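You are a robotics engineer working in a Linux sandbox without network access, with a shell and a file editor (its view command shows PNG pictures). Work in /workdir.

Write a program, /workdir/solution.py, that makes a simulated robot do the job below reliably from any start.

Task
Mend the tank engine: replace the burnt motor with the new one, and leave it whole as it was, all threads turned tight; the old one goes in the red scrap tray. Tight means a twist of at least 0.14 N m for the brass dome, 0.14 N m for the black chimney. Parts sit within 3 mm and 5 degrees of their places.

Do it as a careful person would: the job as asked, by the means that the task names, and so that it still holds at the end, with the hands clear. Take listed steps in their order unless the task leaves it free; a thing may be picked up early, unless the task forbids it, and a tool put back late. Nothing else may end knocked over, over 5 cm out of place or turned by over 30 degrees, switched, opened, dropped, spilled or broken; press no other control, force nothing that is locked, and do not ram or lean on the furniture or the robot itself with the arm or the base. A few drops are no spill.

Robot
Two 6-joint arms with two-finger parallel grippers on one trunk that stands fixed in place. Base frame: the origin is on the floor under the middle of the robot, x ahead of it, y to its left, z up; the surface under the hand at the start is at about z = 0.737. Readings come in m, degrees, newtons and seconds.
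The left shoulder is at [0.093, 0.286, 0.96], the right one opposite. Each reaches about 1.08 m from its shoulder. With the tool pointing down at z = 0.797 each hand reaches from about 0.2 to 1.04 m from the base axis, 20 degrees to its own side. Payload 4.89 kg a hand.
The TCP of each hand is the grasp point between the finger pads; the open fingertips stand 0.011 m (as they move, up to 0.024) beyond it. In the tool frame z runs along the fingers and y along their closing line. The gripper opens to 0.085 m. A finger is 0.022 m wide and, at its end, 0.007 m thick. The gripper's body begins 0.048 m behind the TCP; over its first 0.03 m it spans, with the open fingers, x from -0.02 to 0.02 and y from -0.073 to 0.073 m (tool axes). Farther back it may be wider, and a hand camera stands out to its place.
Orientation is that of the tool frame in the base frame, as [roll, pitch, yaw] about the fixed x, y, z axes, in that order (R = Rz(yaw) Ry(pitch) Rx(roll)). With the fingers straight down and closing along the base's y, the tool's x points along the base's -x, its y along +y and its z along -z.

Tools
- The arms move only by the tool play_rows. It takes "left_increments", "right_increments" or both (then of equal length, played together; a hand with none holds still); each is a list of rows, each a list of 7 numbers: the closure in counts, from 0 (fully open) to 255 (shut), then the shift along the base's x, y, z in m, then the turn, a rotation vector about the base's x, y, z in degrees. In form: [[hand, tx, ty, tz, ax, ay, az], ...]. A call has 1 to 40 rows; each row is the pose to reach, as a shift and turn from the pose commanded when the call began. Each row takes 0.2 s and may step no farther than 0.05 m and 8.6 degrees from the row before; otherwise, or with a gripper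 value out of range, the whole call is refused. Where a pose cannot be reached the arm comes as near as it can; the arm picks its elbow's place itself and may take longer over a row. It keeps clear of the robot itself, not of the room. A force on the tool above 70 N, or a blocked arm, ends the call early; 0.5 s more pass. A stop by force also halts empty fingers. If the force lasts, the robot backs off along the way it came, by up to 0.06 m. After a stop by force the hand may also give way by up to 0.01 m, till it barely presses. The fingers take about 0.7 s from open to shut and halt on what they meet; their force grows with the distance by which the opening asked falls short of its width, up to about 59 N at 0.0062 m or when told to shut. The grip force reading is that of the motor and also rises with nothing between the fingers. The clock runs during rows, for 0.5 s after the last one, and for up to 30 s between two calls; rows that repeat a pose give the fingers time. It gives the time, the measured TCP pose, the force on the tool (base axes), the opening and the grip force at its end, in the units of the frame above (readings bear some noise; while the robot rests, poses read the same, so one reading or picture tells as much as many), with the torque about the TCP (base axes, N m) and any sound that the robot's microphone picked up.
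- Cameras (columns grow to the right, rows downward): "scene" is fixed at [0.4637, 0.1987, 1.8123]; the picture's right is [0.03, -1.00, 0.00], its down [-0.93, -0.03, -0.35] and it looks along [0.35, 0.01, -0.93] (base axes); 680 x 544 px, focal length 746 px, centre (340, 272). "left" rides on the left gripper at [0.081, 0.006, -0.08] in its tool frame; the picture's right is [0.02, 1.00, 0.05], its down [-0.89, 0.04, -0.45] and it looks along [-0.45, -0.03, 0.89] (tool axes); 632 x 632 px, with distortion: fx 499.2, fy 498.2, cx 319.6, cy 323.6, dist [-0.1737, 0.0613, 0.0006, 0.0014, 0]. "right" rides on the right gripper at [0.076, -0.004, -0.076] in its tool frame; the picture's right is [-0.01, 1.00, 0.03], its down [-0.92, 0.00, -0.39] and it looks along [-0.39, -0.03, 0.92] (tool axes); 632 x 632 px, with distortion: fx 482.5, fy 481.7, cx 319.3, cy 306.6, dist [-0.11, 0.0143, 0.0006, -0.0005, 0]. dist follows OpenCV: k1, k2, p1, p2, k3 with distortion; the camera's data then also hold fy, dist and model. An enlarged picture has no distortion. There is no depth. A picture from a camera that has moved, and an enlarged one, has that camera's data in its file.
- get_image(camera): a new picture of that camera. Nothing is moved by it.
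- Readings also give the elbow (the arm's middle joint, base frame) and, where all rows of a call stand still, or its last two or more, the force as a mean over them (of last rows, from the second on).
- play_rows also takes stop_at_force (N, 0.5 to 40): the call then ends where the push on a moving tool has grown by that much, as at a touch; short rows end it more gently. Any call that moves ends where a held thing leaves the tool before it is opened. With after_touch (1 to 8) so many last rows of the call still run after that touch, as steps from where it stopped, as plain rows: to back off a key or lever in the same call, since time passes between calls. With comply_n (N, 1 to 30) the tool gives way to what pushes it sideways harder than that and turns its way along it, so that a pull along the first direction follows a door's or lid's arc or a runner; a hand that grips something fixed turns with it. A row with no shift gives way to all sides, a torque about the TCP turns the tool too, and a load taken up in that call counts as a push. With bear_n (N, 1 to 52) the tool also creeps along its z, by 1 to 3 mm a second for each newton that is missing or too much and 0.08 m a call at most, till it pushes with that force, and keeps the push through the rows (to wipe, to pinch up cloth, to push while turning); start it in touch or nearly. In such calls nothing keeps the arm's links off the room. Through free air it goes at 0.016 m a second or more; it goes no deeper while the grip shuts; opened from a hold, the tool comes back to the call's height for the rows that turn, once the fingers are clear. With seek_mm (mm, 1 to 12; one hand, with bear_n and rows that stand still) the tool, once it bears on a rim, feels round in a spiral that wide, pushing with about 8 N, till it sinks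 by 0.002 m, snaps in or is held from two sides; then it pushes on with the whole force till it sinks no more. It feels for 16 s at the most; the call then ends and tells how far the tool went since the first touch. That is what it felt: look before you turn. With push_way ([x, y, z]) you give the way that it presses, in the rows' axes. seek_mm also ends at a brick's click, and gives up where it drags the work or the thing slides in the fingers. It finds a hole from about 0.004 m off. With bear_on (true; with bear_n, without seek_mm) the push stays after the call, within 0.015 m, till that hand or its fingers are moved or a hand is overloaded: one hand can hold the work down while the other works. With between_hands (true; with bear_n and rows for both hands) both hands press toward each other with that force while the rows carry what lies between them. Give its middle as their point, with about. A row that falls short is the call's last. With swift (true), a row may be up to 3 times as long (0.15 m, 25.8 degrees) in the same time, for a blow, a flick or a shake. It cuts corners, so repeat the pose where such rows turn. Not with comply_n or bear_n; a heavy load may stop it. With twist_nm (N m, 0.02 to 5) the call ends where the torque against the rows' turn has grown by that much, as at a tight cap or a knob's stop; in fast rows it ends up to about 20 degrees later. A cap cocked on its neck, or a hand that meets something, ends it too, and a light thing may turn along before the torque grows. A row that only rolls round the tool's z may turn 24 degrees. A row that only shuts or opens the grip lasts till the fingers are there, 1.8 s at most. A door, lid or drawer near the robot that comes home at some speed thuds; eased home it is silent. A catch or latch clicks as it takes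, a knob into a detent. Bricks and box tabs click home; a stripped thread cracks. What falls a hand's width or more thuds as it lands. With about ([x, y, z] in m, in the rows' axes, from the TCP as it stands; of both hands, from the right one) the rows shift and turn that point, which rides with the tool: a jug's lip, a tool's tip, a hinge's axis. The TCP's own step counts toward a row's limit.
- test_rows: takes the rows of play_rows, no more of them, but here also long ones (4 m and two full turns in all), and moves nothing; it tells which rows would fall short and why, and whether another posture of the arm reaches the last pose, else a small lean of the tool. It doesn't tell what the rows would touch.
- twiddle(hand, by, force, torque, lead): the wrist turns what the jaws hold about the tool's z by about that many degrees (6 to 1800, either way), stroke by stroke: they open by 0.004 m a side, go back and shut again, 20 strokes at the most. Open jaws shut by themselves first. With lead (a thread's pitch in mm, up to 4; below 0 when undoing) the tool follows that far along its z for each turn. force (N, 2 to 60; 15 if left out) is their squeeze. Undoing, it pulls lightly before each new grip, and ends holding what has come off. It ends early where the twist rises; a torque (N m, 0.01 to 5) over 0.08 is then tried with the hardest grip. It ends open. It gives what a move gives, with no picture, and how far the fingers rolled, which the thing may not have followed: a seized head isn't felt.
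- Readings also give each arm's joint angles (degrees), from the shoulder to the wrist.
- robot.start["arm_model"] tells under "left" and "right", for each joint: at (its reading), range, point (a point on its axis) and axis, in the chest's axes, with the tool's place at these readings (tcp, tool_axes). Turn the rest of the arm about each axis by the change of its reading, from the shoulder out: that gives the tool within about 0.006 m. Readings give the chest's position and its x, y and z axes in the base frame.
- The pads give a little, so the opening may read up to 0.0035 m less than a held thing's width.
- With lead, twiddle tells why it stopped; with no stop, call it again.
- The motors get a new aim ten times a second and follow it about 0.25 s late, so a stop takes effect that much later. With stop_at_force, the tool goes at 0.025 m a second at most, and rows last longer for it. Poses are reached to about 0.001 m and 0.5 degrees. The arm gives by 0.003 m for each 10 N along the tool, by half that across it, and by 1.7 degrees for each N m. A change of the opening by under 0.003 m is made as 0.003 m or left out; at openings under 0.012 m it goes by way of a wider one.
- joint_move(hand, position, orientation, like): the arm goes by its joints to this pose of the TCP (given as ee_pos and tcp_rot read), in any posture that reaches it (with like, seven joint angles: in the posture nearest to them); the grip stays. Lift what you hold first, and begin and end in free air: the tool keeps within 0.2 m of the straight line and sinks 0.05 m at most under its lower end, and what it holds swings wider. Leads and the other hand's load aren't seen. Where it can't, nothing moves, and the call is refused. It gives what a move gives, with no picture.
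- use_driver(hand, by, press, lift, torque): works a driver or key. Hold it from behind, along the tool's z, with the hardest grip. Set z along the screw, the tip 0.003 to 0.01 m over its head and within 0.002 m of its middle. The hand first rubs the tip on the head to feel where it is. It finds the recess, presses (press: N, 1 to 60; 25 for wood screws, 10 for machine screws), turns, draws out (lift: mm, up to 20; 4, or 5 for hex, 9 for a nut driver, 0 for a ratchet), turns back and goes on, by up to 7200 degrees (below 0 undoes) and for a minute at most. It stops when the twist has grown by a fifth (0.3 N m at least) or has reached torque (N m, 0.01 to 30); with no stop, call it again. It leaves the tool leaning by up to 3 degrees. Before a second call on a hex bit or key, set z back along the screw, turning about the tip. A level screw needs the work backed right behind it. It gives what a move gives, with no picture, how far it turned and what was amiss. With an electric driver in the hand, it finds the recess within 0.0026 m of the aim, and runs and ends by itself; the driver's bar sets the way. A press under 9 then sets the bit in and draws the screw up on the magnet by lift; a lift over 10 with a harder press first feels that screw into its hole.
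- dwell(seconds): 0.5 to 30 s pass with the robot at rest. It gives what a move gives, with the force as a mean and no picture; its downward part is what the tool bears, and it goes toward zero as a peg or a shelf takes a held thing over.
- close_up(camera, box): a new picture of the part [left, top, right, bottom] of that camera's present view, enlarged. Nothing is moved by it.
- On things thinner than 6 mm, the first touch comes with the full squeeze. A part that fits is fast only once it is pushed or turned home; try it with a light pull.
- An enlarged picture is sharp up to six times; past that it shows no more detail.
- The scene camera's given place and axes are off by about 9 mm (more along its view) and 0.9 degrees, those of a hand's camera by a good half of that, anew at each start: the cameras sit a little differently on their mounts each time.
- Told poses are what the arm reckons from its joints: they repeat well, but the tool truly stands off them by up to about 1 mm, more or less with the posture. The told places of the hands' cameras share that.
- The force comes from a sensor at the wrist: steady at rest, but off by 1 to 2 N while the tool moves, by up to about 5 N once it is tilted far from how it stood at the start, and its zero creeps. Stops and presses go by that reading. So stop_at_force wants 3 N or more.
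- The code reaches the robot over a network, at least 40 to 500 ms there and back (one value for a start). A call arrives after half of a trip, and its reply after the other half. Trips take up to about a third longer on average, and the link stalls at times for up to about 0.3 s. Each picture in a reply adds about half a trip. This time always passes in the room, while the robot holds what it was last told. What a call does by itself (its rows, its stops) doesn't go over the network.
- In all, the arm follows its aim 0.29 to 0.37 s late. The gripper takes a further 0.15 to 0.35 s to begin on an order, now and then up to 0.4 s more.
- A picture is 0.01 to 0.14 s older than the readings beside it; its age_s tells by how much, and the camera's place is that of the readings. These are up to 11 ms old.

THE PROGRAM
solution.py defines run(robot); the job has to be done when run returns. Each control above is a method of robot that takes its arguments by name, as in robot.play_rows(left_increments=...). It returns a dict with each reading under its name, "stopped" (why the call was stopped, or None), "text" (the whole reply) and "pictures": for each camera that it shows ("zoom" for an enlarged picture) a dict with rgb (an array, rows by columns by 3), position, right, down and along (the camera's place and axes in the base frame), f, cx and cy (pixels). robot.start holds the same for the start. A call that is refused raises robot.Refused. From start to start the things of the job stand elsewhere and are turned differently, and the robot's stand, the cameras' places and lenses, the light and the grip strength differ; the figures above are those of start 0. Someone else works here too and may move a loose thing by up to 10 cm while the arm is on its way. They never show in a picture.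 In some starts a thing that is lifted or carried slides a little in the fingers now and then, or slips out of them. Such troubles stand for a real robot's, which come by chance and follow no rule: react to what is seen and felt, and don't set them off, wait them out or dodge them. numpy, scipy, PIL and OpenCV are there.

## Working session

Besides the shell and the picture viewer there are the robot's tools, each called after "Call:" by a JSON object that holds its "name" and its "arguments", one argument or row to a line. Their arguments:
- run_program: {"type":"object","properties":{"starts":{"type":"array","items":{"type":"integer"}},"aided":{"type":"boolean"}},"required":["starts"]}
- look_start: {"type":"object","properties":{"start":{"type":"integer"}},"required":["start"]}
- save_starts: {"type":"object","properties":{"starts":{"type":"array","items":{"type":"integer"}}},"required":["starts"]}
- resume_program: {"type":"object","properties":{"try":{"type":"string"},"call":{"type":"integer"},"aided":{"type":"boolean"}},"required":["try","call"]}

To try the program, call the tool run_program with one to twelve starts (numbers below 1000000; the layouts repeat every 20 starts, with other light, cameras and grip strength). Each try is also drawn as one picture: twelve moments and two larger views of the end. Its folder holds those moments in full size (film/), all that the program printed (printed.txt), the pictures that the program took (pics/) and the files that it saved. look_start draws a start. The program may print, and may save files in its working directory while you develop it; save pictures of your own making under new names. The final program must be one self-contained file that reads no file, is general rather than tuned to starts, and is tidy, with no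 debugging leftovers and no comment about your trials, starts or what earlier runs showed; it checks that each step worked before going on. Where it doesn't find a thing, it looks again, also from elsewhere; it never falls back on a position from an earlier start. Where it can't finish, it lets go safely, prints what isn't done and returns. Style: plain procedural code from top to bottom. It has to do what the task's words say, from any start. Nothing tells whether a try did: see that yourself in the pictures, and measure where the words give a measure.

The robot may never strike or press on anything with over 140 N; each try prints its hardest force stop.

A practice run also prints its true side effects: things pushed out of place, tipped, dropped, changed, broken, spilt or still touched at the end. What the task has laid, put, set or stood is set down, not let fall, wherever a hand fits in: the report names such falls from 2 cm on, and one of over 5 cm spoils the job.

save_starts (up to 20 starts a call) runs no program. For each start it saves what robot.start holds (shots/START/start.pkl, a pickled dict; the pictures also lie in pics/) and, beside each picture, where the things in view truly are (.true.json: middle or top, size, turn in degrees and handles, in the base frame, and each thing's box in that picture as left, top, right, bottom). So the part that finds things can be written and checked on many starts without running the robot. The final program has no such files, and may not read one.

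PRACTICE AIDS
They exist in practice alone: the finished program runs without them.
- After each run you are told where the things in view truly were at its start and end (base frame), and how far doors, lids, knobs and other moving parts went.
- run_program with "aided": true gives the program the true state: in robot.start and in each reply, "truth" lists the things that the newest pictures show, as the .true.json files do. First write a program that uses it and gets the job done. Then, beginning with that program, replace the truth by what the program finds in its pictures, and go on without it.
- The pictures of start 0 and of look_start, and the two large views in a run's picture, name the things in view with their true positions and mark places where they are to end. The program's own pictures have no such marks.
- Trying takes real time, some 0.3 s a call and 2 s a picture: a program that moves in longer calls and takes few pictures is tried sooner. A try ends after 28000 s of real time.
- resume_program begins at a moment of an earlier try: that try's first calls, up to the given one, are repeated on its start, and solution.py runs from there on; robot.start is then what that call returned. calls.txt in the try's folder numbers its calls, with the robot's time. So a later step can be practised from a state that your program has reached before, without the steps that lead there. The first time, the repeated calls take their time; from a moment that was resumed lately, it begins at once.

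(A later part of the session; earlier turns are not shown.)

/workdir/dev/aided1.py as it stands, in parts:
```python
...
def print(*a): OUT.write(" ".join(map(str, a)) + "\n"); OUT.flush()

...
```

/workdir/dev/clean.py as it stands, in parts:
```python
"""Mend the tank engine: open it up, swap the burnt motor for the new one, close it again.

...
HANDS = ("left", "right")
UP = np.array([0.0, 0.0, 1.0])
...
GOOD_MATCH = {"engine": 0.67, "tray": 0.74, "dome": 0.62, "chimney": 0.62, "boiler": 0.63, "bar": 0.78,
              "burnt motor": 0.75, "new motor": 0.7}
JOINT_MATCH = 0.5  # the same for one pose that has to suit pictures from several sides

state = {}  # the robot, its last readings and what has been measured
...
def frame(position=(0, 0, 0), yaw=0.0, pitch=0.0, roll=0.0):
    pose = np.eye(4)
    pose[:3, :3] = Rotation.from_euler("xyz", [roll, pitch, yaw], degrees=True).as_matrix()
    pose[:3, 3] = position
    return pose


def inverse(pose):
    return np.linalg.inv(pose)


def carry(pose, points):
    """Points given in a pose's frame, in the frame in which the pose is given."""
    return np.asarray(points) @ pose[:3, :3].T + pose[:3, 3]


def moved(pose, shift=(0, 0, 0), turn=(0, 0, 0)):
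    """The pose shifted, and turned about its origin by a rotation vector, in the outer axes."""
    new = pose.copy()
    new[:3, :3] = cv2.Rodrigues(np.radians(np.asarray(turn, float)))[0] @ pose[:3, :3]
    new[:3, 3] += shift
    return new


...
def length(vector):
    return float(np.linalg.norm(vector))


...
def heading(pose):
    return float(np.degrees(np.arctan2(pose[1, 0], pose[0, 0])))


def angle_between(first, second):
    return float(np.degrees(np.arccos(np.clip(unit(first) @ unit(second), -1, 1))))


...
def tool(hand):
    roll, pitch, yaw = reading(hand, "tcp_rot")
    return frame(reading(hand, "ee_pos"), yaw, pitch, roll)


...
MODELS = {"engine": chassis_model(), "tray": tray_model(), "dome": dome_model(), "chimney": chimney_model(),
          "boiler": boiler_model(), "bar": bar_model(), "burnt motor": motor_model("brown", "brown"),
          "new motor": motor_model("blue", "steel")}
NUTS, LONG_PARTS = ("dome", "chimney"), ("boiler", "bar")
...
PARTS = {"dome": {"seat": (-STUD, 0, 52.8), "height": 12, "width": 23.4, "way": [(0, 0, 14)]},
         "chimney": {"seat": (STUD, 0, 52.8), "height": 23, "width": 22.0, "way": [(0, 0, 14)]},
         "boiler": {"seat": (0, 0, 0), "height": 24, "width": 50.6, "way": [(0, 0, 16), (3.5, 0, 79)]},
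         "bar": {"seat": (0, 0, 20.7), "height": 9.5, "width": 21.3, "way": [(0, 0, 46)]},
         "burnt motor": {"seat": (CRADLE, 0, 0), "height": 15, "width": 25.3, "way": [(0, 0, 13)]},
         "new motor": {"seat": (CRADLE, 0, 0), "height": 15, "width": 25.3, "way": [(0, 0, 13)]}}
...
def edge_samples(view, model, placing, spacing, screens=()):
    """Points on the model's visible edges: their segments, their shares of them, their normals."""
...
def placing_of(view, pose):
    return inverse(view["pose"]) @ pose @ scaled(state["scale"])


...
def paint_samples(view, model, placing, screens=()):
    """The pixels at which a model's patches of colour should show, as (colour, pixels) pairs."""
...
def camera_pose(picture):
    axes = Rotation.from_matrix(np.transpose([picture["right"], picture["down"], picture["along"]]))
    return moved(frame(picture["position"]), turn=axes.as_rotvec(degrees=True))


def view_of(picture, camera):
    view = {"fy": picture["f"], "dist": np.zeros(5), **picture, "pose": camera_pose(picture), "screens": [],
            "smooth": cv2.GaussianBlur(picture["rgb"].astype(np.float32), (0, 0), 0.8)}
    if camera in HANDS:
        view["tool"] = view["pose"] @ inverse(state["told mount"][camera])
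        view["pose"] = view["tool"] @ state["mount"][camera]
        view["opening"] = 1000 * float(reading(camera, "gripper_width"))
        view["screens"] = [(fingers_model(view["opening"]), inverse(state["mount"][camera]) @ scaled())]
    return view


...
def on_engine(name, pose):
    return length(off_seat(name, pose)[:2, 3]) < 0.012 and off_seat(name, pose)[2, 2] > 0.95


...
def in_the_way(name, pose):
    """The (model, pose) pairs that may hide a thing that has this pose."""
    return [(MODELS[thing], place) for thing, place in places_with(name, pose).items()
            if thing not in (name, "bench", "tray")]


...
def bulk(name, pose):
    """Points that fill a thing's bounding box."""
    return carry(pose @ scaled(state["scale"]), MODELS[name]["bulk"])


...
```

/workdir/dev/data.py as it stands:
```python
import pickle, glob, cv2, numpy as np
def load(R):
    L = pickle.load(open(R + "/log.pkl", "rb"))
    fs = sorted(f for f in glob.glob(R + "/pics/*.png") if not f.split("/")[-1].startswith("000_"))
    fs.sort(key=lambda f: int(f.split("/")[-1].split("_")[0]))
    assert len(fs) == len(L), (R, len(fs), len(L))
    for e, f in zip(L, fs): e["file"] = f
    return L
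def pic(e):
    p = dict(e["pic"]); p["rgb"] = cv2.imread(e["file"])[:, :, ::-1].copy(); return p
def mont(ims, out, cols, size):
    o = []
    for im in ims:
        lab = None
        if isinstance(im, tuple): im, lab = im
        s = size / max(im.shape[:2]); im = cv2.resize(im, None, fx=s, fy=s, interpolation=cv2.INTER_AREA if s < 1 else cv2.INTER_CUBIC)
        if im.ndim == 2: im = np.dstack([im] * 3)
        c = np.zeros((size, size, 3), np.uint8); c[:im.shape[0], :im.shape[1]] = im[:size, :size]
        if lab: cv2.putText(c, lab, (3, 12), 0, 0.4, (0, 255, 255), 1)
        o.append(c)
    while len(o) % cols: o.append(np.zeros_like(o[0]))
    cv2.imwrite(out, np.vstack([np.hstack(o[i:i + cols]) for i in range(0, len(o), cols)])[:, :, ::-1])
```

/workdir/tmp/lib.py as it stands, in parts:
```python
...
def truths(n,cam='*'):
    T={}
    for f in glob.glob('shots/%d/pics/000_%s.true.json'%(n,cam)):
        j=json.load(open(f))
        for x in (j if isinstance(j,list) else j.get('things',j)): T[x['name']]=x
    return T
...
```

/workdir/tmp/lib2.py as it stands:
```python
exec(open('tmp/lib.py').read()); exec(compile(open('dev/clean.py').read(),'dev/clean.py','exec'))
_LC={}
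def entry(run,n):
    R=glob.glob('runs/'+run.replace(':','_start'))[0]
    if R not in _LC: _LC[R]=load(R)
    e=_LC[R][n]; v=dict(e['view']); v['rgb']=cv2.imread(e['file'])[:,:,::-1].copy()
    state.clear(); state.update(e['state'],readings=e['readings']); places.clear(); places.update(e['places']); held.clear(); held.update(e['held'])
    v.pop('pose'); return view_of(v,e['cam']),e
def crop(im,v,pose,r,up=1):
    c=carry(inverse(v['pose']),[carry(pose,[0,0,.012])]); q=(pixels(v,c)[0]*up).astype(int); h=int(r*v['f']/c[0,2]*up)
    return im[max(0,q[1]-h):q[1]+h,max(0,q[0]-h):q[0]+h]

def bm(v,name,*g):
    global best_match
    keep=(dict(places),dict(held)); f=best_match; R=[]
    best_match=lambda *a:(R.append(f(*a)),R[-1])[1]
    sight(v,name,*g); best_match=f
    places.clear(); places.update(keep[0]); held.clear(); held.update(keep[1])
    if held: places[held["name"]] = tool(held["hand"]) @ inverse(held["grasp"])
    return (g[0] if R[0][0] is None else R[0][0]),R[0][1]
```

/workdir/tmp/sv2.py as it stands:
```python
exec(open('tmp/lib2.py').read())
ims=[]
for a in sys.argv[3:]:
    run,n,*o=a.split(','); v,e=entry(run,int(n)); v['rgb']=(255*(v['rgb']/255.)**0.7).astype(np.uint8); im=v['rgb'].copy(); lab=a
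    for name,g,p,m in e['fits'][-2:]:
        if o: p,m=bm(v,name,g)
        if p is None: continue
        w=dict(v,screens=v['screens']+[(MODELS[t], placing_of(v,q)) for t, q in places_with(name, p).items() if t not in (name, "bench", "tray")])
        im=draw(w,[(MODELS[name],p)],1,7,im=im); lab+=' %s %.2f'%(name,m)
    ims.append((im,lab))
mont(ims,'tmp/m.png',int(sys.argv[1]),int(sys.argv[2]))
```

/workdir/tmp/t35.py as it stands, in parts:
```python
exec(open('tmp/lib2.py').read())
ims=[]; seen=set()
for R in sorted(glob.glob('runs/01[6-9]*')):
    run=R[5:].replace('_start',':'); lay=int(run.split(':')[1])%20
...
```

```bash
cd /workdir && python tmp/sv2.py 4 380 020:83,39 020:83,43 020:83,47 020:83,50 020:83,54 020:83,55 020:83,59 020:87,52; python - <<'EOF'
import pickle
C=pickle.load(open('runs/020_start83/calls.pkl','rb'))
for c in C:
    if 351<c['clock']<360 or 449<c['clock']<475 or 405<c['clock']<414: h=c['hand']; print(c['clock'],len(c['rows']),c['limits'],c[h+'_ee_pos'],c[h+'_tcp_rot'],c[h+'_force'],c[h+'_gripper_width'],(c['stopped'] or '')[:30])
EOF
for r in 016_start63 020_start98 018_start43 013_start43 013_start58 014_start58 018_start58; do echo $r; sed -n "/BRING ('new motor'/,/BRING ('bar'/p" runs/$r/out.txt | awk '/FIND/{f=1} /FOUND/{f=0} !f' | grep -v "engine match\|checked" | head -9 | cut -c1-140; done
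```

```text
352.1 14 {} [0.7612, -0.3664, 0.8278] [179.2, -35.4, 169.9] [0.5, 2.6, -0.5] 0.068 
354.0 3 {} [0.741, -0.3664, 0.801] [170.6, -36.9, 174.0] [-0.1, 2.0, 0.5] 0.068 
355.1 2 {} [0.7412, -0.3663, 0.8005] [170.7, -37.6, 173.4] [0.0, 2.3, 0.4] 0.068 
357.1 6 {'stop_at_force': 5} [0.7301, -0.3613, 0.7848] [170.8, -37.6, 173.4] [-0.5, 2.6, 1.6] 0.068 stopped in row 6 (right hand):
358.0 1 {} [0.7307, -0.3622, 0.7857] [170.7, -37.6, 173.4] [-0.4, 2.8, -0.1] 0.068 
359.1 2 {} [0.7541, -0.3709, 0.8174] [170.7, -37.6, 173.4] [-0.2, 2.6, 0.4] 0.068 
405.5 8 {} [0.7125, -0.3708, 0.841] [168.9, 0.9, 168.5] [-1.1, -0.3, 1.0] 0.0684 
406.8 3 {} [0.7165, -0.3577, 0.8083] [179.4, -0.2, 169.6] [-0.4, 0.2, 1.3] 0.0684 
408.0 2 {} [0.7163, -0.3587, 0.8086] [179.4, -0.2, 169.6] [-0.8, 0.1, 0.7] 0.0684 
409.9 6 {'stop_at_force': 5} [0.716, -0.3572, 0.7807] [179.4, -0.2, 169.6] [-0.6, 0.0, 1.2] 0.0684 
412.1 1 {} [0.7163, -0.3575, 0.7817] [179.4, -0.2, 169.6] [-0.5, -0.9, 3.3] 0.0476 
413.4 3 {} [0.7155, -0.3575, 0.81] [179.4, -0.2, 169.6] [0.0, 0.6, -0.7] 0.0476 
450.4 10 {} [0.6009, -0.2655, 0.8324] [-179.7, 35.1, 172.1] [-0.4, -2.4, 2.0] 0.0684 
452.3 3 {} [0.6278, -0.2721, 0.8095] [177.1, 22.0, 173.5] [-1.2, -2.0, 0.8] 0.0684 
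453.4 2 {} [0.6276, -0.2718, 0.8098] [177.1, 22.0, 173.5] [-0.8, -1.6, 1.4] 0.0684 
455.4 6 {'stop_at_force': 5} [0.6378, -0.2715, 0.7846] [177.1, 22.0, 173.5] [-1.0, -1.6, 1.3] 0.0684 
457.7 1 {} [0.6377, -0.2716, 0.7851] [177.1, 22.1, 173.5] [-1.0, -2.2, 4.6] 0.048 
459.1 3 {} [0.6378, -0.2711, 0.8145] [177.1, 22.0, 173.5] [-1.1, -2.0, 0.2] 0.048 
465.6 40 {} [0.6411, -0.2738, 0.9401] [179.4, -33.5, -3.0] [-1.6, -2.8, 0.7] 0.048 
466.6 30 {} [0.6413, -0.2726, 0.9406] [179.0, -33.1, -2.8] [-1.2, -2.8, 0.1] 0.048 
468.7 7 {} [0.6464, -0.2812, 0.8202] [179.4, -55.1, -7.5] [-1.8, -3.2, 1.9] 0.048 
471.4 15 {'stop_at_force': 4} [0.6468, -0.282, 0.7884] [179.3, -55.2, -7.5] [-0.9, -3.8, 2.3] 0.048 stopped in row 10 (right hand)
472.8 1 {} [0.6467, -0.282, 0.7885] [179.3, -55.2, -7.5] [-1.0, -3.9, 2.1] 0.0684 
474.6 5 {} [0.5941, -0.2738, 0.8253] [179.3, -55.2, -7.5] [-1.4, -3.4, 1.4] 0.0684 
016_start63
 329.3 BRING ('new motor', 'engine')
 329.3   grip right (0.0 0.0 31.5 | yaw 0.0 tilt 0.0) 0.02
 337.8     v39 new motor match 0.98 (712.9 -351.3 759.3 | yaw 79.1 tilt 0.3) d (-0.4 1.0 2.5 | yaw -0.4 tilt 0.3) 
 345.5   take True
 353.4     v42 new motor match 0.97 (765.6 -162.9 826.0 | yaw -98.5 tilt 0.2) d (-0.5 0.2 -2.5 | yaw 0.0 tilt 0.1) HELD
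 359.2   lower engine True short 0.0
 362.3     v44 new motor match 0.97 (765.6 -163.3 807.2 | yaw -98.6 tilt 0.2) d (-0.4 0.3 0.1 | yaw -0.1 tilt 0.0) 
 362.3   is_at new motor engine True (-0.5 0.1 0.1 | yaw 0.0 tilt 0.2)
 362.3   is_at new motor engine True (-0.5 0.1 0.1 | yaw 0.0 tilt 0.2)
020_start98
 277.7 BRING ('new motor', 'engine')
 277.7   grip right (0.0 0.0 31.5 | yaw 0.0 tilt 0.0) 0.02
 288.3     v34 new motor match 0.94 (669.4 -242.2 754.8 | yaw -7.3 tilt 0.2) d (0.1 -0.6 1.7 | yaw 0.1 tilt 0.0) 
 297.5   take True
 303.2     v37 new motor match 0.97 (697.2 -30.3 825.3 | yaw -80.9 tilt 0.4) d (0.8 -0.1 1.0 | yaw 0.4 tilt 0.1) HELD
 309.5   lower engine True short -0.0
 312.8     v39 new motor match 0.96 (698.0 -31.0 803.4 | yaw -82.0 tilt 0.3) d (0.2 -0.1 0.2 | yaw -0.2 tilt 0.0) 
 312.8   is_at new motor engine True (0.4 0.2 0.2 | yaw -0.4 tilt 0.3)
 312.8 BRING ('bar', 'engine')
018_start43
 755.6 BRING ('new motor', 'engine')
 755.6   grip right (0.0 0.0 31.5 | yaw 0.0 tilt 0.0) 0.02
 765.3     v97 new motor match 0.99 (712.8 -351.7 758.2 | yaw 79.1 tilt 0.1) d (-0.5 -1.1 0.2 | yaw 0.1 tilt 0.2) 
 774.3   take True
 774.3 Error SLIP new motor 1.4
 785.0   FOUND new motor (194.6 -23.8 -47.8 | yaw 173.6 tilt 0.4)
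 785.0   is_at new motor engine False (194.2 -23.3 -47.2 | yaw 173.5 tilt 0.6)
 802.4   grip right (0.0 0.0 31.5 | yaw 0.0 tilt 0.0) 0.02
 808.5     v103 new motor match 0.99 (714.0 -351.9 758.2 | yaw 75.3 tilt 0.1) d (-0.1 -1.3 0.4 | yaw 0.0 tilt 0.3) 
013_start43
 323.4 BRING ('new motor', 'engine')
 323.4   grip right (0.0 0.0 31.5 | yaw 0.0 tilt 0.0) 0.02
 332.6     v30 new motor match 0.96 (712.9 -351.6 758.5 | yaw 79.1 tilt 0.2) d (-1.3 -0.4 2.6 | yaw -0.8 tilt 1.9) 
 341.5   take True
 344.0       TEXT right {} [ 0.5 -0.1  0.6] heard: thud / stopped in row 8 (right hand): the held thing left the tool; the commanded pose is
 349.1   FOUND new motor (692.5 -313.2 765.3 | yaw 68.8 tilt 79.0)
 349.1   lower engine (1.9 0.0 0.0 | yaw 0.0 tilt 0.0) False {}
 349.1   is_at new motor engine False (158.3 -49.1 -41.3 | yaw 167.2 tilt 78.8)
 349.1   grip right (-5.2 8.4 26.2 | yaw 90.0 tilt 35.0) 0.02
013_start58
 247.4 BRING ('new motor', 'engine')
 247.4   grip right (0.0 0.0 31.5 | yaw 0.0 tilt 0.0) 0.02
 257.2     v29 new motor match 0.95 (669.6 -240.9 755.4 | yaw -7.2 tilt 0.1) d (0.6 -0.1 2.4 | yaw 0.2 tilt 3.1) 
 265.2   take True
 270.5     v32 new motor match 0.97 (696.4 -30.2 825.0 | yaw -81.0 tilt 0.0) d (0.2 -0.5 -0.1 | yaw 0.5 tilt 0.0) HELD
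 275.5   lower engine (1.9 0.0 0.0 | yaw 0.0 tilt 0.0) True short 0.6
 278.3     v34 new motor match 0.91 (697.4 -29.1 802.9 | yaw -81.6 tilt 0.6) d (-0.5 -0.3 -1.0 | yaw -0.0 tilt 0.8) 
 278.3   is_at new motor engine True (-0.3 0.4 -0.4 | yaw -0.0 tilt 0.4)
 278.3 BRING ('bar', 'engine')
014_start58
 253.4 BRING ('new motor', 'engine')
 253.4   grip right (0.0 0.0 31.5 | yaw 0.0 tilt 0.0) 0.02
 263.4     v29 new motor match 0.91 (669.4 -240.9 755.4 | yaw -7.3 tilt 0.2) d (0.2 -0.6 2.0 | yaw 0.1 tilt 0.1) 
 271.6   take True
 277.1     v32 new motor match 0.97 (698.3 -30.3 825.6 | yaw -81.2 tilt 0.2) d (0.2 -0.1 0.5 | yaw -0.0 tilt 0.2) HELD
 282.7   lower engine True short -0.1
 285.6     v34 new motor match 0.97 (697.6 -30.2 803.7 | yaw -81.3 tilt 0.4) d (-0.1 -0.5 0.2 | yaw -0.0 tilt 0.1) 
 285.6   is_at new motor engine True (0.2 -0.4 0.1 | yaw 0.2 tilt 0.3)
 285.6   is_at new motor engine True (0.2 -0.4 0.1 | yaw 0.2 tilt 0.3)
018_start58
 320.3 BRING ('new motor', 'engine')
 320.3   grip right (0.0 0.0 31.5 | yaw 0.0 tilt 0.0) 0.02
 330.4     v41 new motor match 0.47 (673.8 -241.7 748.2 | yaw -7.7 tilt 13.7) d (-2.1 -2.5 13.1 | yaw -0.2 tilt 0.0) 
 338.1   FOUND new motor (206.1 -59.6 -50.0 | yaw 73.8 tilt 0.3)
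 338.1   take False
 353.3   grip right (0.0 0.0 31.5 | yaw 0.0 tilt 0.0) 0.02
 359.4     v47 new motor match 0.93 (669.6 -240.9 755.2 | yaw -7.4 tilt 0.2) d (0.1 -0.3 1.9 | yaw 0.1 tilt 0.1) 
 367.7   take True
 367.7 Error SLIP new motor 2.4
```

View /workdir/tmp/m.png

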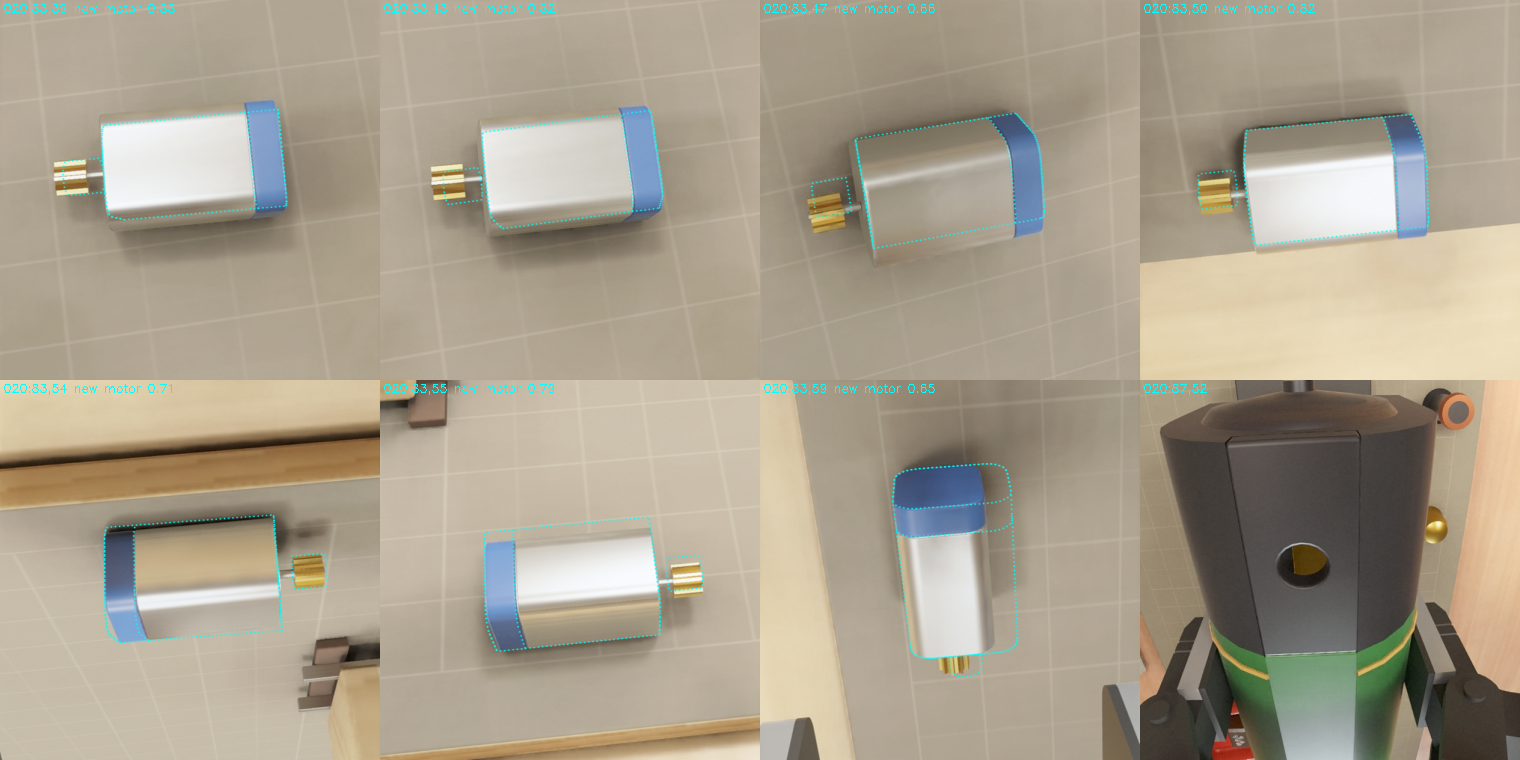

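```bash
cd /workdir && cat tmp/lib.py | head -40; python - <<'EOF'
exec(open('tmp/lib.py').read())
for n in range(20):
    T={**truths(n+20),**truths(n)}; m=T.get('new motor'); print(n,m and [round(x*1000,1) for x in m['size']],end='; ')
EOF
cat > tmp/t36.py <<'EOF'
# flat against side for every close-up of a loose motor
exec(open('tmp/lib2.py').read())
from multiprocessing import Pool
def one(R):
    run=R[5:].replace('_start',':'); L=load(R); _LC[R]=L; S=[]
    for n,e in enumerate(L):
        if len(e['fits'])!=1 or 'bench' not in e['places'] or e['held']: continue
        name,g,p,m=e['fits'][0]
        if 'motor' not in name or p is None or m<0.6: continue
        v,e=entry(run,n)
        if on_engine(name,p): continue
        axis=frame([0,0,0.0102*state['scale']]); res={}
        for q in (p,p@axis@frame(roll=90)@inverse(axis)):
            a,k=bm(v,name,q); res['flat' if abs(q[2,2])>.7 else 'side']=round(float(k),2)
        S.append((name,'%s,%d'%(run,n),'flat' if abs(p[2,2])>.7 else 'side',res.get('flat',0),res.get('side',0)))
    return S
with Pool(2) as P: S=sum(P.map(one,sorted(glob.glob('runs/01[6-9]*')+glob.glob('runs/02*')),1),[])
pickle.dump(S,open('tmp/fs.pkl','wb'))
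for name in ('new motor','burnt motor'):
    x=sorted([s for s in S if s[0]==name],key=lambda s:s[3]-s[4]); print(name,len(x))
    for s in x[:34 if name[0]=='n' else 14]: print('  ',*s[1:])
EOF
time python tmp/t36.py
```

```text
import sys,time,json,os; sys.path.insert(0,'dev')
from data import *
for _f in ('a_head','b_geom','d_shape','e_models','f_fit','g_search'): exec(compile(open('dev/%s.py'%_f).read(),'dev/%s.py'%_f,'exec'))
np.set_printoptions(suppress=True,linewidth=160,legacy='1.25')
def campose(p):
    T=np.eye(4); R=np.array([p["right"],p["down"],p["along"]]).T; u,_,v=np.linalg.svd(R); T[:3,:3]=u@v; T[:3,3]=p["position"]; return T
def vw(p):
    v=dict(rgb=p['rgb'],f=p['f'],fy=p.get('fy',p['f']),cx=p['cx'],cy=p['cy'],dist=p.get('dist',np.zeros(5)),pose=campose(p),screens=[])
    v['smooth']=cv2.GaussianBlur(p['rgb'].astype(np.float32),(0,0),0.8); return v
def truths(n,cam='*'):
    T={}
    for f in glob.glob('shots/%d/pics/000_%s.true.json'%(n,cam)):
        j=json.load(open(f))
        for x in (j if isinstance(j,list) else j.get('things',j)): T[x['name']]=x
    return T
WHOLE=assembly((MODELS['engine'],np.eye(4)),*[(MODELS[n],frame(PARTS[n]['seat'])) for n in('boiler','dome','chimney')])
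def draw(view,items,up=1,sp=4,col=(0,255,255),im=None):
    if im is None: im=cv2.resize(view['rgb'],None,fx=up,fy=up,interpolation=cv2.INTER_CUBIC)
    for model,pose in items:
        T=placing_of(view,pose); pr,sh,n=edge_samples(view,model,T,sp,view['screens'])
        for q in (pixels(view,carry(T,on_edges(model,pr,sh)))+0.5)*up-0.5: cv2.circle(im,(int(q[0]*16),int(q[1]*16)),12,col,-1,cv2.LINE_AA,4)
    return im
0 [51.0, 26.0, 21.0]; 1 [49.0, 25.0, 20.0]; 2 [49.0, 25.0, 20.0]; 3 [48.0, 24.0, 19.0]; 4 [50.0, 25.0, 20.0]; 5 [50.0, 25.0, 21.0]; 6 [50.0, 25.0, 20.0]; 7 [51.0, 26.0, 21.0]; 8 [49.0, 25.0, 20.0]; 9 [49.0, 25.0, 20.0]; 10 [49.0, 25.0, 20.0]; 11 [49.0, 25.0, 20.0]; 12 [48.0, 24.0, 19.0]; 13 [49.0, 25.0, 20.0]; 14 [49.0, 25.0, 20.0]; 15 [48.0, 24.0, 19.0]; 16 [49.0, 25.0, 20.0]; 17 [51.0, 26.0, 21.0]; 18 [48.0, 24.0, 20.0]; 19 [48.0, 24.0, 20.0]; new motor 155
   017:56,43 flat 0.0 0.91
   020:83,59 flat 0.65 0.98
   020:83,65 side 0.76 0.95
   020:83,55 flat 0.79 0.94
   020:83,61 side 0.76 0.9
   020:83,39 side 0.8 0.89
   017:62,13 flat 0.87 0.91
   019:70,44 flat 0.89 0.93
   020:82,13 flat 0.85 0.89
   020:83,43 side 0.76 0.8
   018:41,43 side 0.86 0.89
   020:83,54 side 0.71 0.74
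   018:62,13 side 0.89 0.91
   016:62,13 side 0.88 0.89
   017:56,35 side 0.95 0.96
   019:78,24 side 0.88 0.89
   016:63,13 flat 0.9 0.9
   017:41,42 flat 0.0 0.0
   017:56,27 side 0.95 0.95
   018:58,14 flat 0.0 0.0
   019:74,13 flat 0.9 0.89
   020:83,49 side 0.85 0.84
   020:83,47 side 0.69 0.67
   017:56,13 side 0.97 0.95
   017:56,73 flat 0.96 0.94
   020:83,13 side 0.89 0.87
   019:72,13 flat 0.83 0.79
   019:55,101 flat 0.91 0.87
   020:83,67 flat 0.94 0.89
   018:62,65 flat 0.92 0.87
   019:76,13 flat 0.97 0.9
   017:54,13 flat 0.91 0.84
   019:68,60 flat 0.92 0.85
   018:45,73 flat 0.85 0.77
burnt motor 142
   018:54,34 side 0.48 0.95
   018:54,41 side 0.59 0.98
   018:54,65 side 0.67 0.91
   018:54,57 side 0.66 0.86
   018:54,49 side 0.71 0.87
   018:54,69 side 0.72 0.87
   018:54,45 side 0.73 0.87
   018:54,53 side 0.72 0.86
   018:54,61 side 0.74 0.88
   016:62,53 flat 0.45 0.52
   016:62,63 flat 0.44 0.5
   016:62,68 flat 0.45 0.49
   016:62,67 flat 0.44 0.47
   019:78,51 flat 0.67 0.7
real	1m13.253s
user	2m23.539s
sys	0m0.406s
```

```bash
cd /workdir && cat > tmp/t37.py <<'EOF'
# engine sightings with the boiler in hand
exec(open('tmp/lib2.py').read())
from multiprocessing import Pool
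def one(R):
    run=R[5:].replace('_start',':'); L=load(R); _LC[R]=L; S=[]
    for n,e in enumerate(L):
        if len(e['fits'])!=1 or e['held'].get('name')!='boiler' or e['fits'][0][0]!='engine': continue
        name,g,p,m=e['fits'][0]; v,e=entry(run,n)
        sc=v['screens']+[(t,placing_of(v,q)) for t,q in in_the_way('engine',g)]
        k=len(edge_samples(v,MODELS['engine'],placing_of(v,g),5,sc)[0]); ps=sum(len(s) for c,s in paint_samples(v,MODELS['engine'],placing_of(v,g),sc))
        S.append((k,ps,round(float(m),2),'%s,%d'%(run,n),None if p is None else round(1000*length((p-g)[:3,3]),1),round(heading(inverse(g)@v['tool'])),round(1000*(v['tool']-g)[2,3])))
    return S
with Pool(2) as P: S=sum(P.map(one,sorted(glob.glob('runs/01[6-9]*')+glob.glob('runs/02*')),1),[])
S.sort(); print(len(S),'median',S[len(S)//2]); print(*S[:16],sep='\n'); print('low match',sorted(S,key=lambda s:s[2])[:5]); print('paint',sorted(S,key=lambda s:s[1])[:4]); print('moved',sorted(S,key=lambda s:-(s[4] or 0))[:5])
EOF
python tmp/t37.py; python tmp/sv2.py 4 380 020:87,52 020:87,59 020:84,47 020:84,48
```

```text
103 median (57, 4, 1.0, '019:79,71', 0.2, 0, 124)
(14, 1, 0.0, '020:87,52', None, 0, 134)
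(15, 2, 0.87, '020:87,59', 0.3, 0, 124)
(50, 2, 0.9, '020:80,67', 0.8, 0, 125)
(50, 2, 0.94, '020:85,52', 1.2, 0, 126)
(50, 2, 0.96, '016:61,49', 0.4, 0, 123)
(51, 2, 0.94, '016:61,47', 0.2, 0, 123)
(51, 4, 0.98, '016:50,53', 0.2, 0, 126)
(52, 2, 0.98, '020:99,55', 0.3, 0, 126)
(52, 4, 0.96, '017:40,61', 0.5, 0, 125)
(53, 2, 0.89, '019:73,86', 0.4, 0, 124)
(53, 2, 0.98, '017:44,93', 0.4, 0, 125)
(53, 2, 1.0, '019:73,77', 0.9, 0, 125)
(53, 4, 0.89, '020:85,51', 0.6, 0, 134)
(53, 4, 0.91, '020:80,66', 0.6, 0, 134)
(53, 4, 0.92, '017:56,90', 0.4, 0, 126)
(53, 4, 0.92, '020:98,47', 0.4, 0, 125)
low match [(14, 1, 0.0, '020:87,52', None, 0, 134), (58, 2, 0.76, '020:86,46', 0.8, 0, 135), (58, 2, 0.78, '018:57,61', 0.4, 0, 124), (55, 4, 0.79, '017:44,92', 0.5, 0, 134), (55, 2, 0.82, '019:74,86', 1.3, 0, 125)]
paint [(14, 1, 0.0, '020:87,52', None, 0, 134), (15, 2, 0.87, '020:87,59', 0.3, 0, 124), (50, 2, 0.9, '020:80,67', 0.8, 0, 125), (50, 2, 0.94, '020:85,52', 1.2, 0, 126)]
moved [(62, 2, 0.87, '020:86,51', 1.7, 0, 120), (56, 4, 0.89, '019:71,72', 1.6, 0, 125), (57, 4, 0.88, '020:83,83', 1.6, 0, 134), (61, 2, 1.0, '019:69,62', 1.6, 0, 124), (56, 4, 0.91, '019:71,71', 1.5, 0, 134)]
```

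View /workdir/tmp/m.png

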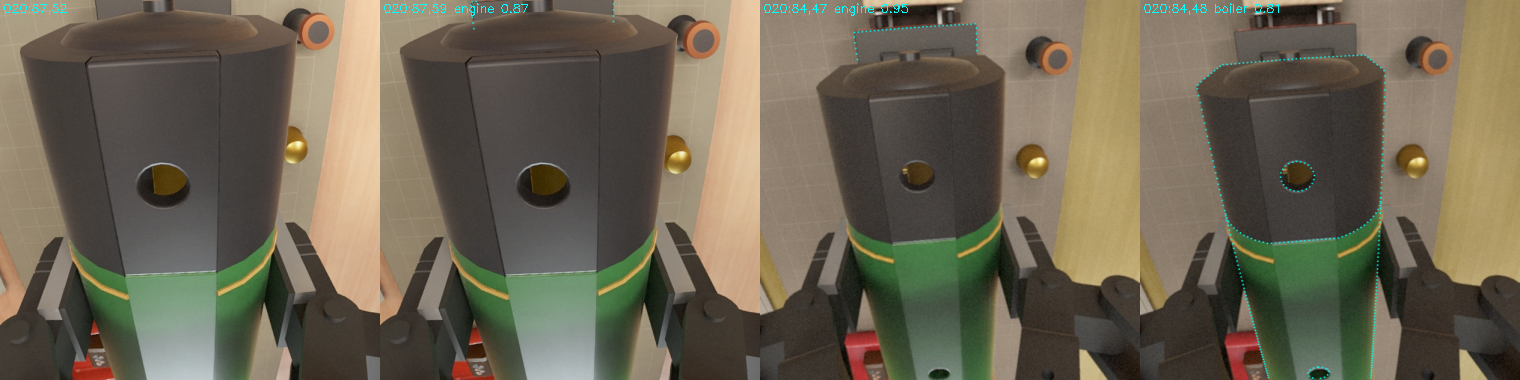

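```bash
cd /workdir && cat > tmp/t38.py <<'EOF'
exec(open('tmp/lib2.py').read())
rows={}
for f in glob.glob('shots/*/start.pkl'):
    s=pickle.load(open(f,'rb')); state['readings']=s
    for h in HANDS:
        M=inverse(tool(h))@camera_pose(s['pictures'][h]); rows[int(f.split('/')[1]),h]=(M,s['pictures'][h]['f'],s['pictures'][h]['cy'])
for R in glob.glob('runs/01[6-9]*')+glob.glob('runs/02*'):
    L=pickle.load(open(R+'/log.pkl','rb'))
    for e in L[:4]: rows[int(R.split('start')[1]),e['cam']]=(e['state']['told mount'][e['cam']],e['view']['f'],e['view']['cy'])
K=sorted(rows); A=[]
for k in K:
    M,f,cy=rows[k]; q=carry(inverse(M),[[.0615,0,-.014]])[0]
    A.append([*M[:3,3]*1000,np.degrees(np.arctan2(-M[0,2],M[2,2])),np.degrees(np.arcsin(M[1,2])),f,cy,cy+f*q[1]/q[2]])
A=np.array(A); print(len(A),'x y z tilt side f cy boiler-front-row'); print(np.percentile(A,[0,2,10,50,90,98,100],axis=0).round(0)); print(A[K.index((87,'left'))].round(0))
for j in (7,2,0,3): o=np.argsort(A[:,j]); print(j,[(K[i],round(A[i,j])) for i in [*o[:4],*o[-4:]]])
EOF
python tmp/t38.py
```

```text
180 x y z tilt side f cy boiler-front-row
[[ 75.  -7. -82.  21.  -4. 460. 297. 134.]
 [ 75.  -6. -82.  21.  -4. 469. 297. 152.]
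 [ 76.  -5. -81.  21.  -3. 486. 304. 178.]
 [ 81.  -1. -78.  26.   0. 534. 315. 231.]
 [ 85.   4. -76.  30.   3. 577. 329. 289.]
 [ 86.   6. -75.  30.   4. 595. 335. 308.]
 [ 87.   7. -66.  30.   4. 599. 335. 318.]]
[ 80.   3. -76.  30.   1. 569. 299. 166.]
7 [((1, 'left'), 134), ((98, 'left'), 140), ((70, 'right'), 144), ((69, 'left'), 151), ((47, 'right'), 310), ((78, 'right'), 314), ((16, 'left'), 317), ((59, 'left'), 318)]
2 [((39, 'left'), -82), ((19, 'left'), -82), ((22, 'left'), -82), ((3, 'right'), -82), ((21, 'right'), -75), ((8, 'right'), -75), ((92, 'right'), -75), ((10, 'left'), -66)]
0 [((58, 'left'), 75), ((55, 'right'), 75), ((19, 'right'), 75), ((70, 'right'), 75), ((40, 'left'), 86), ((23, 'right'), 87), ((82, 'right'), 87), ((47, 'right'), 87)]
3 [((78, 'left'), 21), ((29, 'left'), 21), ((98, 'right'), 21), ((77, 'right'), 21), ((57, 'right'), 30), ((84, 'right'), 30), ((79, 'left'), 30), ((32, 'left'), 30)]
```

```bash
cd /workdir && cat > tmp/t39.py <<'EOF'
# close-ups made in searches: upright against fallen
exec(open('tmp/lib2.py').read())
from multiprocessing import Pool
def one(R):
    run=R[5:].replace('_start',':'); L=load(R); _LC[R]=L; S=[]
    for n,e in enumerate(L):
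        if len(e['fits'])!=1 or len(L[n-1]['fits'])<4 or 'bench' not in e['places']: continue
        name,g,p,m=e['fits'][0]
        if 'motor' in name or name not in PARTS or p is None or m<GOOD_MATCH[name]: continue
        v,e=entry(run,n)
        if on_engine(name,p): continue
        mid=bulk(name,p).mean(0); at=lambda A:moved(A,mid-bulk(name,A).mean(0))
        ys=np.arange(0,360,30) if name in NUTS else heading(p)+np.array([0,180])
        up=[at(frame(yaw=y)) for y in (ys[:1] if name in NUTS else ys)]
        fall=[at(frame(yaw=y,roll=r)) for y in ys for r in ((90,-90,180) if name=='boiler' else (92,))]+[at(frame(roll=180))]*(name in NUTS)
        a=bm(v,name,*up)[1]; q,b=bm(v,name,*fall)
        isup=p[2,2]>.7
        S.append((name,'%s,%d'%(run,n),'up' if isup else 'fallen',round(float(max(a,m*isup)),2),round(float(max(b,m*(not isup))),2),round(angle_between(q[:3,2],UP))))
    return S
with Pool(2) as P: S=sum(P.map(one,sorted(glob.glob('runs/01[6-9]*')+glob.glob('runs/02*')),1),[])
for name in ('dome','chimney','bar','boiler'):
    for k in ('up','fallen'):
        x=sorted([s for s in S if s[0]==name and s[2]==k],key=lambda s:abs(s[3]-s[4])); print(name,k,len(x),'  '.join('%s %.2f/%.2f(%d)'%(s[1],*s[3:]) for s in x[:6]))
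EOF
time python tmp/t39.py
```

```text
dome up 37 017:41,17 0.91/0.58(180)  020:80,72 0.95/0.59(90)  018:41,73 0.91/0.53(92)  017:56,50 0.94/0.52(180)  019:71,89 0.98/0.55(92)  017:40,86 0.97/0.52(87)
dome fallen 7 017:56,37 0.34/0.69(92)  018:45,22 0.46/0.82(95)  019:68,26 0.41/0.81(94)  020:92,18 0.50/0.99(95)  017:62,17 0.40/0.91(95)  017:51,24 0.39/0.94(95)
chimney up 22 017:41,45 0.97/0.59(99)  018:43,113 0.97/0.56(177)  018:43,43 1.00/0.57(91)  019:69,82 1.00/0.52(177)  019:68,91 0.97/0.48(177)  017:41,73 0.98/0.47(180)
chimney fallen 16 019:73,113 0.40/0.87(92)  017:44,107 0.32/0.83(92)  017:46,30 0.24/0.77(92)  018:47,23 0.24/0.82(92)  018:47,30 0.27/0.86(92)  018:52,23 0.20/0.83(92)
bar up 50 018:51,43 0.98/0.98(97)  019:55,89 0.97/0.97(100)  017:44,82 0.98/0.97(97)  017:54,47 0.99/0.98(98)  018:47,51 0.96/0.97(90)  018:51,93 0.99/0.98(97)
bar fallen 16 020:80,49 0.69/0.98(89)  019:74,62 0.61/1.00(92)  018:52,127 0.04/0.88(92)  018:52,135 0.04/0.88(92)  018:52,55 0.04/0.89(92)  018:52,125 0.04/0.89(92)
boiler up 15 019:74,80 0.95/0.87(84)  019:76,53 0.90/0.81(86)  020:99,49 0.95/0.84(180)  020:80,28 1.00/0.87(84)  019:76,60 0.98/0.84(83)  020:97,64 1.00/0.86(84)
boiler fallen 28 018:46,86 0.53/0.72(90)  018:46,80 0.48/0.68(90)  018:46,58 0.49/0.70(102)  018:46,64 0.53/0.75(75)  018:58,115 0.55/0.78(180)  018:58,121 0.47/0.70(90)
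real	1m7.106s
user	2m12.278s
sys	0m0.327s
```

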